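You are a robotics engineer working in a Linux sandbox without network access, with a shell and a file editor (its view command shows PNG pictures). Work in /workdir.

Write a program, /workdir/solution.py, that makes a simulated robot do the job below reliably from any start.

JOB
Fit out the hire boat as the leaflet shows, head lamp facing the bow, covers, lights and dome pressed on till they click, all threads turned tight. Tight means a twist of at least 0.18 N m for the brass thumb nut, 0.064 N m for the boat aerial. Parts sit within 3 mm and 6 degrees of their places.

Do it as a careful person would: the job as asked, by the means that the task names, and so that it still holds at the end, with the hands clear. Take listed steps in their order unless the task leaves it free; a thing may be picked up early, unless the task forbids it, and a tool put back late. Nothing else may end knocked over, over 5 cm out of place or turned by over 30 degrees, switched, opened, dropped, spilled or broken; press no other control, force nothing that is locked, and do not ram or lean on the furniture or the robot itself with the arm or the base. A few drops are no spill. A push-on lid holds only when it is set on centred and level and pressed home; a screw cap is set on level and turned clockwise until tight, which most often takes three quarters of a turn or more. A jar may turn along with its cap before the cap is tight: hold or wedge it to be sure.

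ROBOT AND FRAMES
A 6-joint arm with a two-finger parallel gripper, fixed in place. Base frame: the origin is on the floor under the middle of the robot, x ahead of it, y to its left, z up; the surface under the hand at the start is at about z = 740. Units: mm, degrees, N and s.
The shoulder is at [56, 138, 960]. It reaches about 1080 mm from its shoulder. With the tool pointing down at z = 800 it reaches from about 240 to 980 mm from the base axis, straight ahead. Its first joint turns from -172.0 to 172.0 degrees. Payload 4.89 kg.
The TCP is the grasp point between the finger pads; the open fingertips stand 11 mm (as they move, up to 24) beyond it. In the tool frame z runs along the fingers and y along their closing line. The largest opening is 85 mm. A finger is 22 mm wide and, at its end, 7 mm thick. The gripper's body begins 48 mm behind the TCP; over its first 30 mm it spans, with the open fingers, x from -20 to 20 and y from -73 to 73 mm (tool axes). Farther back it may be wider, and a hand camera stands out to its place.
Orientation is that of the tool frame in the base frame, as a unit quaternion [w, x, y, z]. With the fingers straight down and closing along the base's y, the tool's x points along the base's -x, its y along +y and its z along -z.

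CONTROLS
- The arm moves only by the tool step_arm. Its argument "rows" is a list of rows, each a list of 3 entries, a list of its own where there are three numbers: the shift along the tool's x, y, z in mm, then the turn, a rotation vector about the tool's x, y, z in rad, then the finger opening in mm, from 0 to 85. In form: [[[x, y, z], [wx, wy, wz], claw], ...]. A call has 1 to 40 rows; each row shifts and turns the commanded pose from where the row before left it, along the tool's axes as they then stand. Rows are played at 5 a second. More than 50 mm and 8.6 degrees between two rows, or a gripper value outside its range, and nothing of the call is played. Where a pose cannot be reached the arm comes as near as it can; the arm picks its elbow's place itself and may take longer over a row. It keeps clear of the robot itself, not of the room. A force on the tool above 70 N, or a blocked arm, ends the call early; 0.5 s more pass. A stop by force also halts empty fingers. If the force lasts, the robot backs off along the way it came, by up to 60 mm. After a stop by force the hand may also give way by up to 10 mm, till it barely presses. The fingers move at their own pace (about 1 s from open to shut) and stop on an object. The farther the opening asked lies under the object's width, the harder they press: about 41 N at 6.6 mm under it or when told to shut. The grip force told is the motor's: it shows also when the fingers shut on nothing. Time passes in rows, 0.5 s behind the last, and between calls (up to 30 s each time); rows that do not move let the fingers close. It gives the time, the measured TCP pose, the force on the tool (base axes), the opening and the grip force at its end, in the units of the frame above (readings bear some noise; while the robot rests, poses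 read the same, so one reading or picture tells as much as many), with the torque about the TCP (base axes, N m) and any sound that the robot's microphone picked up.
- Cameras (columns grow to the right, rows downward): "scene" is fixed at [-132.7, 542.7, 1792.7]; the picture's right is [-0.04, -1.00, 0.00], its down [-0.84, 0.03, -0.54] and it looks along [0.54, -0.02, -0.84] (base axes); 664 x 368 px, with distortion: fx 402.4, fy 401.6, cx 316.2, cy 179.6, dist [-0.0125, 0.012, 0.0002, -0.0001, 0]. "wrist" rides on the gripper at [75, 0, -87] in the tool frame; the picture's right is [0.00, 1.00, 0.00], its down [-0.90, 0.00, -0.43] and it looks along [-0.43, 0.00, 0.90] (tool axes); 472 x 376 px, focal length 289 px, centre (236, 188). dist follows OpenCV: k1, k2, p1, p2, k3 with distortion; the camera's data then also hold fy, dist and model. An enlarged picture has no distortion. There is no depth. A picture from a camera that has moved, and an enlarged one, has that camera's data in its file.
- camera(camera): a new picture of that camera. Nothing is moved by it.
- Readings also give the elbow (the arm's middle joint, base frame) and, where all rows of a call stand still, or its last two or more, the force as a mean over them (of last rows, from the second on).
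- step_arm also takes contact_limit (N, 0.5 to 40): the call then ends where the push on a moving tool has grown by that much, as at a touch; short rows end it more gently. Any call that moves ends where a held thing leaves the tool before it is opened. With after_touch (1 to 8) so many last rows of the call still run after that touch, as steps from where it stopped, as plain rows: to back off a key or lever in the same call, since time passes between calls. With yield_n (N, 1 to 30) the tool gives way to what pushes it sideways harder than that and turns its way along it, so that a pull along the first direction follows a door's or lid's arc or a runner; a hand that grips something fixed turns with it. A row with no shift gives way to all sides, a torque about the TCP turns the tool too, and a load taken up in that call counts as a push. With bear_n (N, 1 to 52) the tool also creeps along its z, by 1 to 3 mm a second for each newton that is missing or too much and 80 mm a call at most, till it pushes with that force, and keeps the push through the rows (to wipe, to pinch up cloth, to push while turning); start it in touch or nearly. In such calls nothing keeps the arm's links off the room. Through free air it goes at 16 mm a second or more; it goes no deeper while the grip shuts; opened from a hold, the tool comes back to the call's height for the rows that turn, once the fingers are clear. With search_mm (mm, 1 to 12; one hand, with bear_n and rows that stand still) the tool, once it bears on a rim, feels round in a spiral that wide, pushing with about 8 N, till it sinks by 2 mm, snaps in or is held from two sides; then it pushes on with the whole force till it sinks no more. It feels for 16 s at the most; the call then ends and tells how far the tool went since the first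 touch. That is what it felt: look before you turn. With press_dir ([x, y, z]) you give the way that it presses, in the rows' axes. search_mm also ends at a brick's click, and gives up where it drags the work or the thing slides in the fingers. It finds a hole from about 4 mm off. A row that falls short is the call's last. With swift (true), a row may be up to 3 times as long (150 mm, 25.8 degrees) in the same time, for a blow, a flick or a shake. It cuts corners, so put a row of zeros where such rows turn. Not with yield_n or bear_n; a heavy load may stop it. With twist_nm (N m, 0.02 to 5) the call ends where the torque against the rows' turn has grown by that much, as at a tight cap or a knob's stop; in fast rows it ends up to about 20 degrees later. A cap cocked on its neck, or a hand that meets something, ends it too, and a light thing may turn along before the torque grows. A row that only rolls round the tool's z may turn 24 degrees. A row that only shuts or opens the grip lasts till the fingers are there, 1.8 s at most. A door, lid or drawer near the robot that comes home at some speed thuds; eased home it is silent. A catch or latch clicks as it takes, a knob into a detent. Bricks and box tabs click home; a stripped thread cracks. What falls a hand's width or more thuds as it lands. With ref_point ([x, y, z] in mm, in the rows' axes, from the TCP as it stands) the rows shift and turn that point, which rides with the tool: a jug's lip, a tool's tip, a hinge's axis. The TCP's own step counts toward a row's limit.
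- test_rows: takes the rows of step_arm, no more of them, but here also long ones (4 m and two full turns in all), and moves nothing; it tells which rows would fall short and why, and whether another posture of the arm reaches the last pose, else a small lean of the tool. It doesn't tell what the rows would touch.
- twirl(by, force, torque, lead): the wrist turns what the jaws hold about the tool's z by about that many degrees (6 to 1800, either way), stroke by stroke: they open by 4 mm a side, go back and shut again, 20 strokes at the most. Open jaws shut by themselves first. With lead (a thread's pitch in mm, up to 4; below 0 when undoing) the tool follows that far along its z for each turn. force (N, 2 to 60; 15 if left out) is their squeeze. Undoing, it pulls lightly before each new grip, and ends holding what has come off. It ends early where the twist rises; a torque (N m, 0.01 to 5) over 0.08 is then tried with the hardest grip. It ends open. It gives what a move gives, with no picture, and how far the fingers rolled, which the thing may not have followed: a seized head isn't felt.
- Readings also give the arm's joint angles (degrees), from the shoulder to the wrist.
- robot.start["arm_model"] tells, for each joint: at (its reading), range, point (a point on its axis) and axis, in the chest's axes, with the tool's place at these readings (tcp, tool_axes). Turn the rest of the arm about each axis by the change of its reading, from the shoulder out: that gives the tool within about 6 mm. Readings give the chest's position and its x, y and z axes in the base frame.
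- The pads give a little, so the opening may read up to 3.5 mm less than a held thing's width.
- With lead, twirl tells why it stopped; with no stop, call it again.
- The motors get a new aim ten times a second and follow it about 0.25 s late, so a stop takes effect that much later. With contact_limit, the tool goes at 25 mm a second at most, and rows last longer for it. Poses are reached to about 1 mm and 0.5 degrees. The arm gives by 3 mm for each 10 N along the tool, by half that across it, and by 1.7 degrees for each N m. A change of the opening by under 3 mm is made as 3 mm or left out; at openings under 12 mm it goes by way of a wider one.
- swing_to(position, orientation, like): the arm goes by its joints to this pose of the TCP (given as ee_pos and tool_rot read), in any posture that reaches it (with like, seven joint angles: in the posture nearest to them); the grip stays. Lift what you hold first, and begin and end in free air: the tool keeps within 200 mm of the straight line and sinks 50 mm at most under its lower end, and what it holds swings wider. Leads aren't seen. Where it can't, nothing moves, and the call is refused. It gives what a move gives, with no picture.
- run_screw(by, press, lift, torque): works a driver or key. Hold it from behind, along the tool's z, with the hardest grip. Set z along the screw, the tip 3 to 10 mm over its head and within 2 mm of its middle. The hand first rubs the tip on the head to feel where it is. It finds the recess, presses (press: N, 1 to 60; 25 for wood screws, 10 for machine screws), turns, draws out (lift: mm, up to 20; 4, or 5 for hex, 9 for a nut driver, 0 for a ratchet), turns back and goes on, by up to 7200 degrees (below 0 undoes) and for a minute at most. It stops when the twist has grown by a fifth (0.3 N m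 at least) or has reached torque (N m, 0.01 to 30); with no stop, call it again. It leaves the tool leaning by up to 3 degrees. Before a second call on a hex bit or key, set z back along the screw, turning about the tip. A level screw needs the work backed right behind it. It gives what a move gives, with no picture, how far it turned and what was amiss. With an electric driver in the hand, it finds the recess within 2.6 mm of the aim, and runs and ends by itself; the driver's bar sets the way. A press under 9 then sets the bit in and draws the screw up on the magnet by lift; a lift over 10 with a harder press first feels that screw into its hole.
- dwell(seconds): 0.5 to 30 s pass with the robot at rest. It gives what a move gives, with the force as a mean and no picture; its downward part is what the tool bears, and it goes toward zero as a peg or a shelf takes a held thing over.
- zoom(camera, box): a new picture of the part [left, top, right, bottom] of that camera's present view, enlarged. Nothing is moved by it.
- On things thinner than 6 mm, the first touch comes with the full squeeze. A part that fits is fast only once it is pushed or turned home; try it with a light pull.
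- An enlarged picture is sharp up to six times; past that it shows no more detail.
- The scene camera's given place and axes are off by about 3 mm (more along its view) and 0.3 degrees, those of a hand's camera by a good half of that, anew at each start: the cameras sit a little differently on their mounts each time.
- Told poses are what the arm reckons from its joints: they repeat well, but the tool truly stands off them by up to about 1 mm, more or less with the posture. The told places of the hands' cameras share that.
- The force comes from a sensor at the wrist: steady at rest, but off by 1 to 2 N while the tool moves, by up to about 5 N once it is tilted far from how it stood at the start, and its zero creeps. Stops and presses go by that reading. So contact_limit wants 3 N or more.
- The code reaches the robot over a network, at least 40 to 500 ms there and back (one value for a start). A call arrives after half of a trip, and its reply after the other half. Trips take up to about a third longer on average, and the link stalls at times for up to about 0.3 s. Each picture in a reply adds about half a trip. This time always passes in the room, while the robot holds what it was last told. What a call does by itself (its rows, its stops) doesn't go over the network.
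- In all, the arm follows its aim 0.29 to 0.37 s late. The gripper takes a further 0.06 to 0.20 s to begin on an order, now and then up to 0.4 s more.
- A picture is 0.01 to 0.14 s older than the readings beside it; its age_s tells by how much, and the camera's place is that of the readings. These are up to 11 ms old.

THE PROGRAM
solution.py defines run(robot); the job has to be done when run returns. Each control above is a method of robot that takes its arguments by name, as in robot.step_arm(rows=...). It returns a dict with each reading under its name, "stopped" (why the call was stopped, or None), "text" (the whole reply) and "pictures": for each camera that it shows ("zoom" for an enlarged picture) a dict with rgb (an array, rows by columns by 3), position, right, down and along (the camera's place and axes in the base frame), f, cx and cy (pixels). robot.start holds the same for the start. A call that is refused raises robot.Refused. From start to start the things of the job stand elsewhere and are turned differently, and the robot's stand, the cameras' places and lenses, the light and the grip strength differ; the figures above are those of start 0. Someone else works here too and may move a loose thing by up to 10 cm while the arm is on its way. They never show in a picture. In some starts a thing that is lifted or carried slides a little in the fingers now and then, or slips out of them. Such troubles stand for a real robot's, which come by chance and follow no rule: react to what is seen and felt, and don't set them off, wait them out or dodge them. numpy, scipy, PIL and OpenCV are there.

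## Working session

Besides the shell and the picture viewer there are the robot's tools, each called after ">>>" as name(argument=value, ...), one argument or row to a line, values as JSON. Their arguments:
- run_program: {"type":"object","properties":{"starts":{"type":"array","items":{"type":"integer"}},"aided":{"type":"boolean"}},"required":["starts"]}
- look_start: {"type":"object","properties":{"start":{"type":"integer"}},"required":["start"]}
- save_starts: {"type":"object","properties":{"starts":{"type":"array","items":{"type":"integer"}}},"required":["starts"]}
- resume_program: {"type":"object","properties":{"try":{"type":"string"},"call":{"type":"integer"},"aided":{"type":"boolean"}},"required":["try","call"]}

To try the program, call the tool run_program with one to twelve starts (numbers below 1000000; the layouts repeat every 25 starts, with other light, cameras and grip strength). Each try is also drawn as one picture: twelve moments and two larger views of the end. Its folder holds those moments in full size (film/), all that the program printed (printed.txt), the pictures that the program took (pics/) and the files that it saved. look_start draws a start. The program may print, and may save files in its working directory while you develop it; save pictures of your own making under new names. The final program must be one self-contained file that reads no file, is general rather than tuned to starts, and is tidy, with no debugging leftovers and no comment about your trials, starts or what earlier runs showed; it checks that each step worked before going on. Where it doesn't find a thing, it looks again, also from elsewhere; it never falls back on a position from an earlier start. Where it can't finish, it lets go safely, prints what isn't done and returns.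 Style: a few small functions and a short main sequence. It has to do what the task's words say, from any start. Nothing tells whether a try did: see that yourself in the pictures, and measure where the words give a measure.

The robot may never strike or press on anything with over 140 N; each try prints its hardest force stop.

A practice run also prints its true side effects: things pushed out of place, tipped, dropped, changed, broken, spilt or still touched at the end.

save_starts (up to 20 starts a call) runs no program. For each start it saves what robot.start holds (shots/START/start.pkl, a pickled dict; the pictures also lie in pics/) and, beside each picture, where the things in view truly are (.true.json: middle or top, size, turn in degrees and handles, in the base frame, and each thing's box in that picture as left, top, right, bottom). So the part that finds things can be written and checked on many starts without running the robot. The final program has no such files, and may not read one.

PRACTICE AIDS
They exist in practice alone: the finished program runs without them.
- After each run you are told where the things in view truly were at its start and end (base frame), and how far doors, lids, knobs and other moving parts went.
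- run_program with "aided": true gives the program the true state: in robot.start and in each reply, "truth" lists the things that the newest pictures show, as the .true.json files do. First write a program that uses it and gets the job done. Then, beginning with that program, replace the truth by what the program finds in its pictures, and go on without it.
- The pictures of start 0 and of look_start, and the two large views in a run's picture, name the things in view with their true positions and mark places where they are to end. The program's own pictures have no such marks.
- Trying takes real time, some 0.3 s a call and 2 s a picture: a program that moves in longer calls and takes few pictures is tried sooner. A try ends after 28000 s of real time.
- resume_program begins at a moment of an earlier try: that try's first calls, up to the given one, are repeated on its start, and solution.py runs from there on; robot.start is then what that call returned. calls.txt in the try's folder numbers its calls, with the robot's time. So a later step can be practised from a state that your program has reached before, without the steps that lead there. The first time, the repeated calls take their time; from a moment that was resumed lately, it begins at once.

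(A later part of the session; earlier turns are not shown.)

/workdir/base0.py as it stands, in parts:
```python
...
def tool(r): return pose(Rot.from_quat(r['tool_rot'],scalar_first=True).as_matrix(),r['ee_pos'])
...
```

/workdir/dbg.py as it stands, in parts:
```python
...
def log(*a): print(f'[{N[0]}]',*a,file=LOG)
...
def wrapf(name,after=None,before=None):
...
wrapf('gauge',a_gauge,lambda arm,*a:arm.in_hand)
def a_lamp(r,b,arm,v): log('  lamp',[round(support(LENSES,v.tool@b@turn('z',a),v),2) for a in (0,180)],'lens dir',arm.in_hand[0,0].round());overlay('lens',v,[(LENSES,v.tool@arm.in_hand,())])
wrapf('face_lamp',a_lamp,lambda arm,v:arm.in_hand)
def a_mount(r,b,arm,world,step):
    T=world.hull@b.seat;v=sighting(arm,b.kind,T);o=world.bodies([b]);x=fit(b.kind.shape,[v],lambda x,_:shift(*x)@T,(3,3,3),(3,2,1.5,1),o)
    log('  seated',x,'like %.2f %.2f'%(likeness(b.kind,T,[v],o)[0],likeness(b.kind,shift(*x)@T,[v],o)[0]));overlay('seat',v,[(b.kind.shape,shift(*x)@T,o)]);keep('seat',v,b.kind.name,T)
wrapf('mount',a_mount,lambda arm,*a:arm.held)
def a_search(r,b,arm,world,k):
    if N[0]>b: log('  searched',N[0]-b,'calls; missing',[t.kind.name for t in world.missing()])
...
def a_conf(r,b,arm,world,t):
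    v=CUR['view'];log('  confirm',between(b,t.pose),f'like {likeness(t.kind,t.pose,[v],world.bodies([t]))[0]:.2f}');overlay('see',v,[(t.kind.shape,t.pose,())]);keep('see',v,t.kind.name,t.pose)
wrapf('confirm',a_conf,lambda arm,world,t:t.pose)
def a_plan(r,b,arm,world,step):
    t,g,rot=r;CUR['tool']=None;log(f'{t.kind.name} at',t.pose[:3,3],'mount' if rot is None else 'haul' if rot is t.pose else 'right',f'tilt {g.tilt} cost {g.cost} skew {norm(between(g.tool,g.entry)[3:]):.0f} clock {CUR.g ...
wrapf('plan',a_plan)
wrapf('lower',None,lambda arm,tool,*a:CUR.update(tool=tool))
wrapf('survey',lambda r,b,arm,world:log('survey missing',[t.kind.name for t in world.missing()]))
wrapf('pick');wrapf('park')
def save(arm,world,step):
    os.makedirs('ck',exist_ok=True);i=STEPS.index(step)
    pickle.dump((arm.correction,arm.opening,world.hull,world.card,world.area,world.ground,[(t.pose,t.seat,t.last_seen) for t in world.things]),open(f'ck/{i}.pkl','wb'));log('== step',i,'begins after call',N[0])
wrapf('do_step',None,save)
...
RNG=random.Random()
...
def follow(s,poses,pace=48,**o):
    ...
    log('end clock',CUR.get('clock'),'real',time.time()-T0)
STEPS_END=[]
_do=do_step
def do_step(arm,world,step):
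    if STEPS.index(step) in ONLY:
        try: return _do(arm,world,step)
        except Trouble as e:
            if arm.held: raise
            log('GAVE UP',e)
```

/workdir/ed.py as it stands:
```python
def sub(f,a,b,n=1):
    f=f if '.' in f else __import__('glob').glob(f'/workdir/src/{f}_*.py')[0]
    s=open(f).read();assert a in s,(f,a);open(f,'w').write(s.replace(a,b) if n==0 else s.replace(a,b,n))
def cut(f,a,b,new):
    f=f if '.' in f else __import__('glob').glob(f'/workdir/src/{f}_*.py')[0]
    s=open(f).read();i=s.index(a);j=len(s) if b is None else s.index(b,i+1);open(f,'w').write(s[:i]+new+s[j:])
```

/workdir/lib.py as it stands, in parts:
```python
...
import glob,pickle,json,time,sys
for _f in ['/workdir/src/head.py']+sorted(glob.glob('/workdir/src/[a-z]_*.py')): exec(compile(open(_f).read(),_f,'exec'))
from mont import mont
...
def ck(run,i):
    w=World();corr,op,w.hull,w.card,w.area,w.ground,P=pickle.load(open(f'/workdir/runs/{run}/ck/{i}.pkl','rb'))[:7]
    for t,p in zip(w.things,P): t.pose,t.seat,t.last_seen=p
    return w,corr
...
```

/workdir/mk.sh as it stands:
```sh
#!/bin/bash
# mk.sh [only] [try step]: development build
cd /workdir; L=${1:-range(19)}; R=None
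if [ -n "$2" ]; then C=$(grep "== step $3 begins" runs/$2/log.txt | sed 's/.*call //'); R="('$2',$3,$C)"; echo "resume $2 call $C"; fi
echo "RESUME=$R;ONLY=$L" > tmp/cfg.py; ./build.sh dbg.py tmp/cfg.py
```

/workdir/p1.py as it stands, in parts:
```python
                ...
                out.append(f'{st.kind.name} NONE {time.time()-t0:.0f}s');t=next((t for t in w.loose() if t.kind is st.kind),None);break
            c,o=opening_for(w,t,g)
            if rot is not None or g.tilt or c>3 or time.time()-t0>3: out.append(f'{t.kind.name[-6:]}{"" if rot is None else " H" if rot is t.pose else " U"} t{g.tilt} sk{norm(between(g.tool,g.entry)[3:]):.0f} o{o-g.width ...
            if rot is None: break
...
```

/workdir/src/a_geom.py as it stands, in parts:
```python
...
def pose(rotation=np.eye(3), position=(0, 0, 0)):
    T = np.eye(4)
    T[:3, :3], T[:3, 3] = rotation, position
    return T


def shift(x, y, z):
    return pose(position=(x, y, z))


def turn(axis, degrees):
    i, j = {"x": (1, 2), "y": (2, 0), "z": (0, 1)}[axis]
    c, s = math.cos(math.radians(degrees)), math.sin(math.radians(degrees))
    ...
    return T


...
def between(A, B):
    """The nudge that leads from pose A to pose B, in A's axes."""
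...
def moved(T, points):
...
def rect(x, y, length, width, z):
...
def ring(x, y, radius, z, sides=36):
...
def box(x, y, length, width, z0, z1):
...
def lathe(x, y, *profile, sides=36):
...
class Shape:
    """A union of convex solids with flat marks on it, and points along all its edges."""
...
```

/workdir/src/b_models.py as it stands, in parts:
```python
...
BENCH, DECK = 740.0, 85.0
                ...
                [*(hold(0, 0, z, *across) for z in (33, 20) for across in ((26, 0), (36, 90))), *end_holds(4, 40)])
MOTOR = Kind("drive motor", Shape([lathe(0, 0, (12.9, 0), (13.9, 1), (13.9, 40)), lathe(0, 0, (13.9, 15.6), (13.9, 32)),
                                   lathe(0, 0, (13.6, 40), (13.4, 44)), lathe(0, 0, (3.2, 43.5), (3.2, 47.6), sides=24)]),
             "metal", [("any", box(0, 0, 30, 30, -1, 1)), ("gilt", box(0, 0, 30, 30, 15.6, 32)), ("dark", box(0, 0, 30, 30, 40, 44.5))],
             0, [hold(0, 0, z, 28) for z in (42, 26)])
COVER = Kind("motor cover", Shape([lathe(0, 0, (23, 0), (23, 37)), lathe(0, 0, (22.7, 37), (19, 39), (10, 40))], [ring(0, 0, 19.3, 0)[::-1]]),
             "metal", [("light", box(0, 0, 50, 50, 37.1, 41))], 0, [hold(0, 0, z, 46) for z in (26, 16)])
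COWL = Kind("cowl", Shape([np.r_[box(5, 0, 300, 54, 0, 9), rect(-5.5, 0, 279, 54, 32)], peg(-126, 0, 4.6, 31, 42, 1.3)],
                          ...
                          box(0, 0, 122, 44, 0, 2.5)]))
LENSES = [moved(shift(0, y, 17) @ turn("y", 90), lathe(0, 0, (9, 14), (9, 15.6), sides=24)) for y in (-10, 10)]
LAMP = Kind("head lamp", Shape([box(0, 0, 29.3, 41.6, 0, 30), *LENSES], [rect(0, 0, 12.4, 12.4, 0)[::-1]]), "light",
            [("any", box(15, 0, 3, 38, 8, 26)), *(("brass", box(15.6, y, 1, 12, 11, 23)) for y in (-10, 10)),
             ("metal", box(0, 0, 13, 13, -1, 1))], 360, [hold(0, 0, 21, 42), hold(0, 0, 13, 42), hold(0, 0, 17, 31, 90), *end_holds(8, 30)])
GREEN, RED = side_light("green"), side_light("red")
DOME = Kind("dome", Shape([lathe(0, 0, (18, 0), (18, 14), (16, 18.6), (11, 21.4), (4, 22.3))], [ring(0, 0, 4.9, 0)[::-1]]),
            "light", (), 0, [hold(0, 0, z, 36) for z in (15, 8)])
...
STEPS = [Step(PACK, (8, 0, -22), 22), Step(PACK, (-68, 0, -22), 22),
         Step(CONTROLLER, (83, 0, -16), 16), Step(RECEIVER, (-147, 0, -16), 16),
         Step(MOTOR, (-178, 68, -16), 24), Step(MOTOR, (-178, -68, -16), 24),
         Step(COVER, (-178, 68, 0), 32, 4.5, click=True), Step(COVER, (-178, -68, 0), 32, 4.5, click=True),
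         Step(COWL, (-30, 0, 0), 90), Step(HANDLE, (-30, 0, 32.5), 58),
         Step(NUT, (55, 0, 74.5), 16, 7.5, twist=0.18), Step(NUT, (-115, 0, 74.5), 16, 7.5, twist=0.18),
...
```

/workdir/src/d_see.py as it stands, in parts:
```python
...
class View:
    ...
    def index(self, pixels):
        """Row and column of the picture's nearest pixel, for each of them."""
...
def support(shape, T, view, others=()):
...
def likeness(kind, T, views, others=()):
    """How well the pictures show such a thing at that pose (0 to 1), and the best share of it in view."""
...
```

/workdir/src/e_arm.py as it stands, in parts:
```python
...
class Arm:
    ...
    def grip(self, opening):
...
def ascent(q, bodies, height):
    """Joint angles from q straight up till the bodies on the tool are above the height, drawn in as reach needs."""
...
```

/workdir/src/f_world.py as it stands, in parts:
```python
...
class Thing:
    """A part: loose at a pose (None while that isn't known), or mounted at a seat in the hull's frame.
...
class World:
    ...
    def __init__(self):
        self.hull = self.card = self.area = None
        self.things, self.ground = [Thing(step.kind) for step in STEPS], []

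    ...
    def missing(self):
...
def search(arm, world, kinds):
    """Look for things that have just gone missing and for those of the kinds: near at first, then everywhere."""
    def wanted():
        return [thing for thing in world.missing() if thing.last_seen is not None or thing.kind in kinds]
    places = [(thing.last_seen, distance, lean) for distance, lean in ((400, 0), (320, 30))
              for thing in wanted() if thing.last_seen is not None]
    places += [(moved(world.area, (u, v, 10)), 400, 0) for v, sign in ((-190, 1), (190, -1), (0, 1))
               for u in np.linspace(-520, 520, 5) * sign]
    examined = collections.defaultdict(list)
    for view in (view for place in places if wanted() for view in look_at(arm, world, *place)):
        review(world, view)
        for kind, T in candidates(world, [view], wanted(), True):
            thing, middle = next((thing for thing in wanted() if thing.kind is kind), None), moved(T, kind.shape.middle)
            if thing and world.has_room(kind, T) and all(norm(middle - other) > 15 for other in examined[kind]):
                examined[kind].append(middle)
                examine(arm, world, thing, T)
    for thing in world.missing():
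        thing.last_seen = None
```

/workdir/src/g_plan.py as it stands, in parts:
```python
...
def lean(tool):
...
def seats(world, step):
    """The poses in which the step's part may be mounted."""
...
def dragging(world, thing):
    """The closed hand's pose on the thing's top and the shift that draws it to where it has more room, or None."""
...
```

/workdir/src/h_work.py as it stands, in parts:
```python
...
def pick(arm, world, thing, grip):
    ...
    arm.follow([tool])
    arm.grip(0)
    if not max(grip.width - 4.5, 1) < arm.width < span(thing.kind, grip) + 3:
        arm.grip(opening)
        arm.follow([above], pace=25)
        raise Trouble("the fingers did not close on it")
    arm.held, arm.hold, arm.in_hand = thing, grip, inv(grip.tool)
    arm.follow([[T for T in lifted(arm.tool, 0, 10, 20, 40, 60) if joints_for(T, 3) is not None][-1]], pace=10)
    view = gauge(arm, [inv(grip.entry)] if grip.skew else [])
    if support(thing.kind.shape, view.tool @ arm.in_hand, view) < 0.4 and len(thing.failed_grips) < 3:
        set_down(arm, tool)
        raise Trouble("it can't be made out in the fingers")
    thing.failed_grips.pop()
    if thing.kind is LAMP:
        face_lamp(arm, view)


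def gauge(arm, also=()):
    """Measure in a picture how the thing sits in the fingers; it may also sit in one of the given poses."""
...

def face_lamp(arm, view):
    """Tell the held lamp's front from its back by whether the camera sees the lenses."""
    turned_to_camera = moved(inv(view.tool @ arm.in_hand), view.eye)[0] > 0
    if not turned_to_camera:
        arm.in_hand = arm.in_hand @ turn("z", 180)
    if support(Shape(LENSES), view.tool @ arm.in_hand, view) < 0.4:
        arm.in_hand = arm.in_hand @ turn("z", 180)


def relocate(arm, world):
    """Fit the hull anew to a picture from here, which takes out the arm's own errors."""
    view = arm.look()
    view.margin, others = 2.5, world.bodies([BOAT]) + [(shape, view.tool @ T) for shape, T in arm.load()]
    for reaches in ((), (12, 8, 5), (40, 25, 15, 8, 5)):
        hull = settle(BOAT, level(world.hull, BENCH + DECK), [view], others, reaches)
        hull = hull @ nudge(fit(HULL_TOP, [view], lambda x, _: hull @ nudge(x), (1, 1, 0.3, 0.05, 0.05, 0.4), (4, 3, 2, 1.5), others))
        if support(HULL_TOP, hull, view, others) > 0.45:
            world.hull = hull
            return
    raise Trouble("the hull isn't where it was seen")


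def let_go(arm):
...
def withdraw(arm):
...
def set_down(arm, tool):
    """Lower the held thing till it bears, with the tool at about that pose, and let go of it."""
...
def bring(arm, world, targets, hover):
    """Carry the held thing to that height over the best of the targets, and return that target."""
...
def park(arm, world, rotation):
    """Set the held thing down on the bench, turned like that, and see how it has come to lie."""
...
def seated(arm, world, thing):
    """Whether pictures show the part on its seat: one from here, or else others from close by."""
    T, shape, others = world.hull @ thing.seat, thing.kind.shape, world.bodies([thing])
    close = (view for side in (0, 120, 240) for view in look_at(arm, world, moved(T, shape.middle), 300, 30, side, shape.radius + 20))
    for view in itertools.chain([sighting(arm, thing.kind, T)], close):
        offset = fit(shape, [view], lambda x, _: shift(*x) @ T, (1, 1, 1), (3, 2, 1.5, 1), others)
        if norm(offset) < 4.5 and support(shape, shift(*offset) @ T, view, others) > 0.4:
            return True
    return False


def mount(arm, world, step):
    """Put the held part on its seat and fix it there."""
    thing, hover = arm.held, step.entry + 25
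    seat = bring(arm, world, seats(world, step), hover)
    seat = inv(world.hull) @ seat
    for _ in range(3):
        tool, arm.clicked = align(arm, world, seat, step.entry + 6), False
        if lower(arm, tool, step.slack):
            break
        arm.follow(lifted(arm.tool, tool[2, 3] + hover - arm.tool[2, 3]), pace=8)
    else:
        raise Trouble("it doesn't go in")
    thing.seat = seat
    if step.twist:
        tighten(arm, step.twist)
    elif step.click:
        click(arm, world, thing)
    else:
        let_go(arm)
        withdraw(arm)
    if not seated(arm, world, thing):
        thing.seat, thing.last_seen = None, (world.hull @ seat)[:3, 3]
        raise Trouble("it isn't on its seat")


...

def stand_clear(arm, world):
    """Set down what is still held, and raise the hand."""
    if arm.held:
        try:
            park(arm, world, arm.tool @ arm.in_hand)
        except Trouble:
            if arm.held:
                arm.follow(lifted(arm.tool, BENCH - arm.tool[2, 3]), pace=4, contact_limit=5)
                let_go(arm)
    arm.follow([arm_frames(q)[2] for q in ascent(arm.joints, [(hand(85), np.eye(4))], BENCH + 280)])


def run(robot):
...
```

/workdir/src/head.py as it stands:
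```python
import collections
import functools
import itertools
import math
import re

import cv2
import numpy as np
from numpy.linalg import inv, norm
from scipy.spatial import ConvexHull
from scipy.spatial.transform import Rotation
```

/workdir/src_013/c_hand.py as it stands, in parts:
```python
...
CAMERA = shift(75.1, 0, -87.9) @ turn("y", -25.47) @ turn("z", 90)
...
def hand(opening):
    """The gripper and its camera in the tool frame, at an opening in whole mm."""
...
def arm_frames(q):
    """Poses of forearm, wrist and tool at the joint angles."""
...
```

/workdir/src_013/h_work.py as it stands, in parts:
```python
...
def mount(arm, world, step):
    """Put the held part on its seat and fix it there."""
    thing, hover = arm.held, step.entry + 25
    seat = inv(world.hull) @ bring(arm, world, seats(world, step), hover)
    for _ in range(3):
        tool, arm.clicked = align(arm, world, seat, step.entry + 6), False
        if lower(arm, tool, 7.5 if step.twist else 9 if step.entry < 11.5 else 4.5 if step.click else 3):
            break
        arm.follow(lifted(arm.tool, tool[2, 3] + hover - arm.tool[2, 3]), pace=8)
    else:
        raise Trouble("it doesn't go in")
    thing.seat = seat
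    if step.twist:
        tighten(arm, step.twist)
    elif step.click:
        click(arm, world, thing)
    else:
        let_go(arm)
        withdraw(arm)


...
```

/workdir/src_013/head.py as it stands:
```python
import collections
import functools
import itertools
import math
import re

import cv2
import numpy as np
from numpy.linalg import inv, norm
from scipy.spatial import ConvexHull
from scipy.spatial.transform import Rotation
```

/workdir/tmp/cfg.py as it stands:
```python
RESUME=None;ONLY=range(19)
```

```bash
cd /workdir && python3 - <<'P'
from ed import *
sub('b','''lathe(0, 0, (12.9, 0), (13.9, 1), (13.9, 40)), lathe(0, 0, (13.9, 15.6), (13.9, 32)),
                                   lathe(0, 0, (13.6, 40), (13.4, 44)), lathe(0, 0, (3.2, 43.5), (3.2, 47.6), sides=24)''','''lathe(0, 0, (13, 0), (14.05, 1), (14.05, 39.7)), lathe(0, 0, (14.05, 15.8), (14.05, 31.8)),
                                   lathe(0, 0, (13.4, 39.7), (13.3, 44.5)), lathe(0, 0, (3.6, 44), (3.6, 47.7), sides=24)''')
sub('b','box(0, 0, 30, 30, 40, 44.5)','box(0, 0, 30, 30, 39.7, 45)')
sub('b','''lathe(0, 0, (23, 0), (23, 37)), lathe(0, 0, (22.7, 37), (19, 39), (10, 40))], [ring(0, 0, 19.3, 0)''','''lathe(0, 0, (22.9, 0), (22.9, 37.5)), lathe(0, 0, (22.4, 37.5), (19, 39), (10, 40))], [ring(0, 0, 19.5, 0)''')
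sub('b','box(0, 0, 50, 50, 37.1, 41)','box(0, 0, 50, 50, 37.6, 41)')
sub('b','(18, 0), (18, 14), (16, 18.6), (11, 21.4), (4, 22.3))], [ring(0, 0, 4.9, 0)','(18.05, 0), (18.05, 15), (16, 19), (11, 21.6), (4, 22.3))], [ring(0, 0, 4.7, 0)')
sub('b','shift(0, y, 17) @ turn("y", 90), lathe(0, 0, (9, 14), (9, 15.6)','shift(0, y, 17.5) @ turn("y", 90), lathe(0, 0, (8.9, 14), (8.9, 15.7)')
sub('b','box(0, 0, 29.3, 41.6, 0, 30), *LENSES], [rect(0, 0, 12.4, 12.4, 0)','box(0, 0, 29.5, 41.7, 0, 29.8), *LENSES], [rect(0, 0, 12.9, 12.9, 0)')
sub('b','box(15, 0, 3, 38, 8, 26)), *(("brass", box(15.6, y, 1, 12, 11, 23))','box(15, 0, 3, 38, 8, 27)), *(("brass", box(15.7, y, 1, 12, 11.5, 23.5))')
cut('h','def face_lamp','def relocate','''def face_lamp(arm):
    """Tell the held lamp's front from its back by whether the camera sees the lenses."""
    ahead, aside, _ = (inv(arm.in_hand) @ CAMERA)[:3, 3]
    if abs(ahead) > 30 > abs(aside):
        arm.in_hand = arm.in_hand @ turn("z", 180 * (ahead > 0))
        view = gauge(arm)
        if support(Shape(LENSES), view.tool @ arm.in_hand @ turn("z", 180), view) > 0.4:
            arm.in_hand = arm.in_hand @ turn("z", 180)


''')
sub('h','''    if thing.kind is LAMP:
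        face_lamp(arm, view)
''','')
sub('h','''    view = gauge(arm, [inv(grip.entry)]''','''    if thing.kind is LAMP and not grip.skew:
        face_lamp(arm)
    view = gauge(arm, [inv(grip.entry)]''')
sub('h','''    seat = bring(arm, world, seats(world, step), hover)
    seat = inv(world.hull) @ seat
''','''    seat = inv(world.hull) @ bring(arm, world, seats(world, step), hover)
''')
sub('h','norm(offset) < 4.5 and support(shape, shift(*offset) @ T, view, others) > 0.4','norm(offset) < 6 and support(shape, shift(*offset) @ T, view, others) > 0.35')
cut('h','def stand_clear','def run','''def stand_clear(arm, world):
    """Set down what is still held, and raise the hand."""
    with contextlib.suppress(Trouble):
        if arm.held:
            park(arm, world, arm.tool @ arm.in_hand)
    with contextlib.suppress(Trouble):
        if arm.held:
            set_down(arm, shift(0, 0, BENCH - arm.tool[2, 3]) @ arm.tool)
    arm.follow([arm_frames(q)[2] for q in ascent(arm.joints, [(hand(85), np.eye(4))], BENCH + 280)])


''')
sub('src/head.py','import functools','import contextlib\nimport functools')
sub('f','self.things, self.ground = [Thing(step.kind) for step in STEPS], []','self.things, self.ground, self.vain_searches = [Thing(step.kind) for step in STEPS], [], 0')
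sub('f','''    places += [(moved(world.area, (u, v, 10)), 400, 0) for v, sign in ((-190, 1), (190, -1), (0, 1))
               for u in np.linspace(-520, 520, 5) * sign]
''','''    slope = (24, 135 * world.vain_searches) if world.vain_searches else ()
    places += [(moved(world.area, (u, v, 10)), 400, *slope) for v, sign in ((-190, 1), (190, -1), (0, 1))
               for u in np.linspace(-520, 520, 5) * sign]
''')
sub('f','''    for thing in world.missing():
        thing.last_seen = None
''','''    world.vain_searches += bool(wanted())
    for thing in world.missing():
        thing.last_seen = None
''')
# ---- dbg
cut('dbg.py','def a_lamp','def a_mount','''def a_lamp(r,b,arm): log('  lamp flipped' if abs(between(b,arm.in_hand)).max()>90 else '  lamp kept',round(support(Shape(LENSES),CUR['view'].tool@arm.in_hand,CUR['view']),2))
wrapf('face_lamp',a_lamp,lambda arm:arm.in_hand)
def cls(T): return 'up' if T[2,2]>.9 else 'top' if T[2,2]<-.9 else ('x' if abs(T[2,0])>.7 else 'y')
NAMES={'hopper':'bait hopper','power pack':'boat power pack','green light':'green side','red light':'red side'}
def truly(t,c):
    tr=[x for x in CUR.get('truth') or [] if NAMES.get(t.kind.name,t.kind.name) in x['name']]
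    if not tr: return ''
    x=min(tr,key=lambda x:norm(c-x['centre']));return f"true d{norm(c-x['centre']):.0f} tilt{x['tilt']}"
def pk(v): return (dict(rgb=v.rgb.astype(np.uint8),position=v.told[:3,3],right=v.told[:3,0],down=v.told[:3,1],along=v.told[:3,2],f=v.focal,cx=v.centre[0]+.5,cy=v.centre[1]+.5),inv(v.told)@v.camera)
_lie=lie_of
def lie_of(kind,views,area,others):
    T=_lie(kind,views,area,others);CUR['lie']=(len(views),-1 if T is None else likeness(kind,T,views,others)[0])
    os.makedirs('dat',exist_ok=True);pickle.dump((kind.name,[pk(v) for v in views],area,T),open(f'dat/{N[0]:04d}_lie.pkl','wb'));return T
def a_exam(r,b,arm,world,t,guess):
    g=moved(guess,t.shape.middle)
    if t.pose is None: log('  examine',t.kind.name,'NOT THERE',g,'n%d like %.2f'%CUR['lie'],truly(t,g))
    else: c=moved(t.pose,t.shape.middle);log('  examine',t.kind.name,cls(t.pose),f'off {norm(c-g):.0f}','n%d like %.2f'%CUR['lie'],truly(t,c),'vouched'*bool(t.vouched))
wrapf('examine',a_exam)
wrapf('drag',lambda r,b,arm,world,t:log('  dragged'))
wrapf('seated',lambda r,b,*a:None if r and N[0]-b<3 else log('  seated?',r,N[0]-b),lambda *a:N[0])
''')
cut('dbg.py','def a_mount','def a_search','')
sub('dbg.py',"log('  confirm',between(b,t.pose),","(abs(between(b,t.pose)).max()>3) and log('  confirm',between(b,t.pose),")
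cut('dbg.py','def a_plan',"wrapf('plan'",'''def a_plan(r,b,arm,world,step):
    t,g,rot=r;CUR['tool']=None;log(f'{t.kind.name} {cls(t.pose)} at',t.pose[:3,3].round(),'drag' if g is None else ('mount' if rot is None else 'haul' if rot is t.pose else 'right')+f' tilt {lean(g.tool):.0f} w {g.width} cost {g.cost} skew {g.skew}',f'clock {CUR.get("clock")} real {time.time()-T0:.0f}')
    os.makedirs('ck',exist_ok=True);pickle.dump((arm.correction,arm.opening,world.hull,world.card,world.area,world.ground,[(t.pose,t.seat,t.last_seen) for t in world.things]),open(f'ck/p{N[0]}.pkl','wb'))
    if g is not None and CUR.pop('arm_drop',0): CUR['drop']=RNG.uniform(*DROP[1:])
''')
sub('dbg.py',"log('== step',i,'begins after call',N[0])","log('== step',i,'begins after call',N[0]);CUR['drop']=None;CUR['arm_drop']=RNG.random()<DROP[0];CUR['lost']=0")
cut('dbg.py','STEPS_END=[]',None,'''STEPS_END=[]
class Skip(Exception): pass
_plan=plan
def plan(*a):
    try: return _plan(*a)
    except Trouble:
        CUR['lost']+=1
        if DROP[0] and CUR['lost']>0: raise Skip('not found')
        raise
_do=do_step
def do_step(arm,world,step):
    i=STEPS.index(step)
    if i in ONLY and not (i in NEEDS and NEEDS[i] in CUR.setdefault('failed',[])):
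        try: return _do(arm,world,step)
        except (Trouble,Skip) as e:
            if arm.held or not DROP[0]: raise
            log('GAVE UP',e)
            for t in world.missing():
                if t.kind is step.kind and sum(u.seat is not None for u in world.things)<=i: t.seat=shift(0,0,-2000);break
    CUR.setdefault('failed',[]).append(i)
NEEDS={6:4,7:5,9:8,10:9,11:9,18:8}
_tighten=tighten
def tighten(arm,twist):
    if TWIRL: return _tighten(arm,twist)
    let_go(arm);withdraw(arm)
''')
sub('mk.sh','echo "RESUME=$R;ONLY=$L"','echo "RESUME=$R;ONLY=$L;DROP=${DROP:-(0,60,330)};TWIRL=${TWIRL:-1}"')
sub('lib.py',"open(f'/workdir/runs/{run}/ck/{i}.pkl','rb')","open(f'/workdir/runs/{run}/ck/{i}.pkl','rb')")
sub('p1.py',"g.tilt or c>3","lean(g.tool)>1 or c>3");sub('p1.py','t{g.tilt}','t{lean(g.tool):.0f}')
sub('p1.py',"            c,o=opening_for","            if g is None: e=dragging(w,t);out.append(f'{t.kind.name} drag {e and e[1]}');t.pose=shift(*e[1])@t.pose;continue\n            c,o=opening_for")
P
python3 t4.py motor lamp dome | cut -c1-150; (python3 p1.py 0 1 2 3 4 5 > tmp/a.txt 2>&1 & python3 p1.py 6 7 8 9 10 11 > tmp/b.txt 2>&1; wait); cat tmp/a.txt tmp/b.txt | sed 's/ sk0//g; s/ [0-9]s//g' | cut -c1-420
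```

```text
drive motor            12 med [ 0.5 -0.1 -0.5 -0.  -0. ] mad [0.3 0.1 0.7 0.  0. ] out []
motor cover            12 med [-0.2 -0.1 -0.4 -0.   1.3] mad [0.2 0.2 0.6 0.  0.2] out []
head lamp              7 med [-0.8  0.   0.2  0.   0. ] mad [0.3 0.3 1.  0.  0. ] out [[6.7, -0.0, -9.2, 0.0, -21.0]]
drive motor lying      2 med [-0.1 -0.   0.4  0.   0. ] mad [0.1 0.5 0.7 0.  0. ] out []
0  cover t0 sk75 o20/3| cover t0 sk60 o20/3|cowl t0 o12/3| light H t90 o20/0 d202| light U t60 o20/1 d0| light U t60 o20/1 d253|dome H t30 o20/1 d330
1 ceiver H t30 o20/0 d342| cover t0 sk60 o20/3| cover t0 sk75 o20/3|cowl drag [-22.5  -26.81   0.  ]| light U t60 o20/1 d170| light H t90 o20/1 d311| light U t60 o20/1 d40
2  cover t0 sk75 o20/3| cover t0 sk75 o20/3|d lamp t15 o20/0| light U t60 o20/1 d89| light H t90 o20/0 d14| light U t60 o20/1 d0
3 r pack H t45 o15/0 d482|ceiver t15 o20/0| cover t0 sk45 o20/3| cover t0 sk90 o20/3|hopper H t30 o20/4 d339|d lamp t15 o20/1| light U t60 o20/1 d57| light H t90 sk45 o36/1 d14| light U t60 o20/1 d40
4 r pack t15 o20/0|roller t0 o7/8| cover t0 sk30 o20/3| cover t0 sk60 o20/3|cowl t0 o12/4|d lamp t15 o20/0| light H t105 o20/0 d267| light U t60 o20/1 d0| light H t90 o7/14 d104| light U t60 o20/1 d0
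5 r pack t15 o20/0|ceiver H t0 o12/4 d200| cover t0 sk45 o20/3| cover t0 sk165 o20/3|cowl drag [-30.31 -17.5    0.  ]|mb nut H t15 sk30 o20/1 19s d312| light H t120 sk45 o35/1 d344| light U t60 o20/1 d0| light U t60 o20/1 d256|dome t15 o20/0 11s
6  cover t0 sk165 o20/3| cover t0 sk135 o20/3|cowl t15 o12/4|d lamp t15 o20/0| light H t90 o20/0 d177| light U t60 o20/1 d40| light H t90 o20/0 d118| light U t60 o20/0 d40
7  motor t15 sk60 o20/0| cover t0 sk75 o20/3| cover t0 sk75 o20/3|handle t0 o20/5| light U t60 o20/1 d40| light U t60 o20/1 d57
8 r pack t15 o20/0|ceiver H t30 o20/0 d362| cover t0 sk150 o20/3| cover t0 sk60 o20/3|cowl drag [  0. -35.   0.]| light H t105 o20/0 d294| light U t60 o20/1 d0| light U t60 o20/1 d57|dome t15 o20/0
9 r pack t0 o7/7|r pack H t30 o15/0 d322| motor t15 sk45 o20/0| cover t0 sk60 o20/3| cover t0 sk75 o20/3|cowl drag [-12.86 -15.32   0.  ]| light U t60 o20/1 d160| light U t60 o20/1 d0
10  motor t15 sk45 o20/0| cover t0 sk75 o20/3| cover t0 sk60 o20/3| light H t105 o20/0 d257| light U t60 o20/1 d0| light H t90 o20/1 d210| light U t60 o20/1 d0
11 power pack drag [-12.86 -15.32   0.  ]|r pack H t30 sk30 o40/2 d358| cover t0 sk75 o20/3| cover t0 sk75 o20/3|cowl drag [-11.97 -32.89   0.  ]| light H t90 o20/0 d75| light U t60 o20/1 d40| light U t60 o20/1 d0|dome t15 sk15 o20/0
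```

```bash
cd /workdir; ls; wc -l src/*; cat mk.sh; cat build.sh; cat dbg.py
```

```text
base0.py
build.sh
c1.py
c2.py
c3.py
c4.py
c5.py
c6.py
c7.py
dbg.py
dev.py
e1.py
e2.py
e3.py
e4.py
ed.py
lg.sh
lib.py
m1.py
m2.py
m3.py
m4.py
m5.py
m6.py
meas.py
mfit.py
mfit2.py
mk.sh
mont.py
p1.py
p2.py
p3.py
pics
runs
shots
solution.py
src
src_013
st.py
start0
t1.py
t2.py
t3.py
t4.py
t5.py
t6.py
t7.py
t8.py
t9.py
tmp
x1.py
  173 src/a_geom.py
  156 src/b_models.py
   52 src/c_hand.py
  260 src/d_see.py
  141 src/e_arm.py
  179 src/f_world.py
  229 src/g_plan.py
  306 src/h_work.py
   14 src/head.py
 1510 total
#!/bin/bash
# mk.sh [only] [try step]: development build
cd /workdir; L=${1:-range(19)}; R=None
if [ -n "$2" ]; then C=$(grep "== step $3 begins" runs/$2/log.txt | sed 's/.*call //'); R="('$2',$3,$C)"; echo "resume $2 call $C"; fi
echo "RESUME=$R;ONLY=$L;DROP=${DROP:-(0,60,330)};TWIRL=${TWIRL:-1}" > tmp/cfg.py; ./build.sh dbg.py tmp/cfg.py
#!/bin/bash
# build.sh extra...: solution.py from the sources plus extra files
cd /workdir; python3 - "$@" <<'P'
import sys,glob
fs=sorted(glob.glob('src/[a-z]_*.py'))+sys.argv[1:]
open('solution.py','w').write(open('src/head.py').read()+'\n\n'.join(open(f).read() for f in fs))
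P
python3 -c "import ast;ast.parse(open('/workdir/solution.py').read())"
# development only: logging, overlays, checkpoints
import pickle,time,traceback,os
np.set_printoptions(precision=1,suppress=True,linewidth=200)
LOG=open('log.txt','w',buffering=1);N=[0];T0=time.time();CUR={}
def log(*a): print(f'[{N[0]}]',*a,file=LOG)
STD=('clock','ee_pos','tool_rot','contact_force','torque:','gripper_','joint','elbow','chest')
class Spy:
    def __init__(s,r): s.r=r;s.start=r.start;s.Refused=r.Refused
    def __getattr__(s,n):
        def f(**k):
            N[0]+=1;rep=getattr(s.r,n)(**k);CUR['clock']=rep.get('clock') or CUR.get('clock')
            if rep.get('truth') is not None and n in('camera','zoom'): CUR['truth']=rep['truth']
            if n in('camera','zoom'): return rep
            CUR['w']=(CUR.get('w',[])+[rep['gripper_width']])[-3:]
            o={a:b for a,b in k.items() if a!='rows'};ex=[l for l in rep['text'].split('\n') if not l.startswith(STD+('mean force',)) and l.strip()]
            if 'press_dir' in o: del o['press_dir']
            if (o and n!='dwell' and (rep['stopped'] or list(o)!=['contact_limit'] or CUR.get('tool') is not None)) or ex or rep['stopped']:
                z=f"dz={rep['ee_pos'][2]-CUR['tool'][2,3]:.1f}" if CUR.get('tool') is not None else ''
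                log('   ',n,o,z,'F',rep['contact_force'],'M',rep['torque'],'w',rep['gripper_width'],'|',rep['stopped'] and rep['stopped'].replace('the force on the tool changed by as much as was asked; the commanded pose now lies on the row','CONTACT@').split('@')[0],'|',' / '.join(l for l in ex if not (rep['stopped'] and rep['stopped'] in l))[:400])
            return rep
        return f
def overlay(name,v,items):
    im=np.ascontiguousarray(v.rgb[...,::-1]).astype(np.uint8)
    for sh,T,oth in items:
        for a in v.edges(sh,T,oth,700)[1].round().astype(int): im[a[1],a[0]]=(255,255,0)
    os.makedirs('ov',exist_ok=True);cv2.imwrite(f'ov/{N[0]:04d}_{name}.png',im)
def keep(name,v,*a):
    os.makedirs('dat',exist_ok=True);p=dict(rgb=v.rgb.astype(np.uint8),position=v.told[:3,3],right=v.told[:3,0],down=v.told[:3,1],along=v.told[:3,2],f=v.focal,cx=v.centre[0]+.5,cy=v.centre[1]+.5)
    pickle.dump((p,inv(v.told)@v.camera,*a),open(f'dat/{N[0]:04d}_{name}.pkl','wb'))
def wrapf(name,after=None,before=None):
    f=globals()[name]
    def g(*a,**k):
        b=before(*a,**k) if before else None
        try: r=f(*a,**k)
        except Trouble as e:
            if name!='do_step' and not hasattr(e,'x'): e.x=1;log(' !!',name,e,'w',CUR.get('w'))
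            raise
        if after: after(r,b,*a,**k)
        return r
    globals()[name]=g
_look=Arm.look
def look(s,*a,**k): CUR['view']=_look(s,*a,**k);return CUR['view']
Arm.look=look
def a_gauge(r,b,arm,*also):
    v=CUR['view'];k=arm.held.kind;P=shift(0,0,fingertip(arm.width)-8);d=between(P,arm.in_hand@inv(b)@P);su=support(k.shape,v.tool@arm.in_hand,v)
    if also or abs(d).max()>.8 or su<.6: log('  gauge'+'*'*len(also),d,f'sup {su:.2f} w {arm.width}')
    overlay('hand',v,[(k.shape,v.tool@arm.in_hand,())]);keep('hand',v,k.name,b,arm.in_hand,arm.width,bool(also))
wrapf('gauge',a_gauge,lambda arm,*a:arm.in_hand)
def a_lamp(r,b,arm): log('  lamp flipped' if abs(between(b,arm.in_hand)).max()>90 else '  lamp kept',round(support(Shape(LENSES),CUR['view'].tool@arm.in_hand,CUR['view']),2))
wrapf('face_lamp',a_lamp,lambda arm:arm.in_hand)
def cls(T): return 'up' if T[2,2]>.9 else 'top' if T[2,2]<-.9 else ('x' if abs(T[2,0])>.7 else 'y')
NAMES={'hopper':'bait hopper','power pack':'boat power pack','green light':'green side','red light':'red side'}
def truly(t,c):
    tr=[x for x in CUR.get('truth') or [] if NAMES.get(t.kind.name,t.kind.name) in x['name']]
    if not tr: return ''
    x=min(tr,key=lambda x:norm(c-x['centre']));return f"true d{norm(c-x['centre']):.0f} tilt{x['tilt']}"
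def pk(v): return (dict(rgb=v.rgb.astype(np.uint8),position=v.told[:3,3],right=v.told[:3,0],down=v.told[:3,1],along=v.told[:3,2],f=v.focal,cx=v.centre[0]+.5,cy=v.centre[1]+.5),inv(v.told)@v.camera)
_lie=lie_of
def lie_of(kind,views,area,others):
    T=_lie(kind,views,area,others);CUR['lie']=(len(views),-1 if T is None else likeness(kind,T,views,others)[0])
    os.makedirs('dat',exist_ok=True);pickle.dump((kind.name,[pk(v) for v in views],area,T),open(f'dat/{N[0]:04d}_lie.pkl','wb'));return T
def a_exam(r,b,arm,world,t,guess):
    g=moved(guess,t.shape.middle)
    if t.pose is None: log('  examine',t.kind.name,'NOT THERE',g,'n%d like %.2f'%CUR['lie'],truly(t,g))
    else: c=moved(t.pose,t.shape.middle);log('  examine',t.kind.name,cls(t.pose),f'off {norm(c-g):.0f}','n%d like %.2f'%CUR['lie'],truly(t,c),'vouched'*bool(t.vouched))
wrapf('examine',a_exam)
wrapf('drag',lambda r,b,arm,world,t:log('  dragged'))
wrapf('seated',lambda r,b,*a:None if r and N[0]-b<3 else log('  seated?',r,N[0]-b),lambda *a:N[0])
def a_search(r,b,arm,world,k):
    if N[0]>b: log('  searched',N[0]-b,'calls; missing',[t.kind.name for t in world.missing()])
wrapf('search',a_search,lambda *a:N[0])
def a_rel(r,b,arm,world,*a):
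    v=CUR['view'];o=world.bodies([BOAT])+[(s,v.tool@T) for s,T in arm.load()]
    d=between(b,world.hull);su=support(HULL_TOP,world.hull,v,o)
    if abs(d).max()>.6 or su<.65: log('  hull',d,f'sup {su:.2f}')
    keep('hull',v,world.hull);overlay('hull',v,[(HULL_TOP,world.hull,o)])
wrapf('relocate',a_rel,lambda arm,world,*a:world.hull)
def a_conf(r,b,arm,world,t):
    v=CUR['view'];(abs(between(b,t.pose)).max()>3) and log('  confirm',between(b,t.pose),f'like {likeness(t.kind,t.pose,[v],world.bodies([t]))[0]:.2f}');overlay('see',v,[(t.kind.shape,t.pose,())]);keep('see',v,t.kind.name,t.pose)
wrapf('confirm',a_conf,lambda arm,world,t:t.pose)
def a_plan(r,b,arm,world,step):
    t,g,rot=r;CUR['tool']=None;log(f'{t.kind.name} {cls(t.pose)} at',t.pose[:3,3].round(),'drag' if g is None else ('mount' if rot is None else 'haul' if rot is t.pose else 'right')+f' tilt {lean(g.tool):.0f} w {g.width} cost {g.cost} skew {g.skew}',f'clock {CUR.get("clock")} real {time.time()-T0:.0f}')
    os.makedirs('ck',exist_ok=True);pickle.dump((arm.correction,arm.opening,world.hull,world.card,world.area,world.ground,[(t.pose,t.seat,t.last_seen) for t in world.things]),open(f'ck/p{N[0]}.pkl','wb'))
    if g is not None and CUR.pop('arm_drop',0): CUR['drop']=RNG.uniform(*DROP[1:])
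wrapf('plan',a_plan)
wrapf('lower',None,lambda arm,tool,*a:CUR.update(tool=tool))
wrapf('survey',lambda r,b,arm,world:log('survey missing',[t.kind.name for t in world.missing()]))
wrapf('pick');wrapf('park')
def save(arm,world,step):
    os.makedirs('ck',exist_ok=True);i=STEPS.index(step)
    pickle.dump((arm.correction,arm.opening,world.hull,world.card,world.area,world.ground,[(t.pose,t.seat,t.last_seen) for t in world.things]),open(f'ck/{i}.pkl','wb'));log('== step',i,'begins after call',N[0]);CUR['drop']=None;CUR['arm_drop']=RNG.random()<DROP[0];CUR['lost']=0
wrapf('do_step',None,save)
import random
RNG=random.Random()
_follow=Arm.follow
def follow(s,poses,pace=48,**o):
    if not s.held: CUR['carried']=0
    if s.held and CUR.get('drop') and not o:
        rows=[];last=s.tool;k=None
        for t in poses:
            d=between(last,t);c=max(1,math.ceil(max(norm(d[:3])/pace,norm(d[3:])/8.4)))
            for j in range(c):
                st=between(nudge(d*j/c),nudge(d*(j+1)/c));CUR['carried']+=norm(st[:3])
                if k is None and CUR['carried']>CUR['drop']: k=len(rows)
                rows.append([st[:3].tolist(),np.radians(st[3:]).tolist(),0. if k is None else min(85.,s.width+30)])
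            last=t
        if k is not None and k<37:
            log('  FORCED DROP after',round(CUR['drop']));CUR['drop']=None
            r=s.robot.step_arm(rows=rows[:k+3]);s.opening=rows[k][2];r['stopped']='the held thing left the tool';s.note(r)
    return _follow(s,poses,pace,**o)
Arm.follow=follow
_run=run
def run(robot):
    robot=Spy(robot);RNG.seed(int(np.asarray(robot.start['pictures']['wrist']['rgb']).sum()))
    try:
        if RESUME:
            N[0]=RESUME[2]
            arm,world=Arm(robot),World()
            arm.correction,arm.opening,world.hull,world.card,world.area,world.ground,P=pickle.load(open(f'/workdir/runs/{RESUME[0]}/ck/{RESUME[1]}.pkl','rb'))
            for t,p in zip(world.things,P): t.pose,t.seat,t.last_seen=p
            for step in STEPS[RESUME[1]:]: do_step(arm,world,step)
        else:
            del STEPS_END[:]
            _run(robot)
    except Exception: log(''.join(l for l in traceback.format_exc().splitlines(True) if '^^' not in l and 'in g' not in l and 'r=f(' not in l)[-700:]);print('EXC')
    log('end clock',CUR.get('clock'),'real',time.time()-T0)
STEPS_END=[]
class Skip(Exception): pass
_plan=plan
def plan(*a):
    try: return _plan(*a)
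    except Trouble:
        CUR['lost']+=1
        if DROP[0] and CUR['lost']>0: raise Skip('not found')
        raise
_do=do_step
def do_step(arm,world,step):
    i=STEPS.index(step)
    if i in ONLY and not (i in NEEDS and NEEDS[i] in CUR.setdefault('failed',[])):
        try: return _do(arm,world,step)
        except (Trouble,Skip) as e:
            if arm.held or not DROP[0]: raise
            log('GAVE UP',e)
            for t in world.missing():
                if t.kind is step.kind and sum(u.seat is not None for u in world.things)<=i: t.seat=shift(0,0,-2000);break
    CUR.setdefault('failed',[]).append(i)
NEEDS={6:4,7:5,9:8,10:9,11:9,18:8}
_tighten=tighten
def tighten(arm,twist):
    if TWIRL: return _tighten(arm,twist)
    let_go(arm);withdraw(arm)
```

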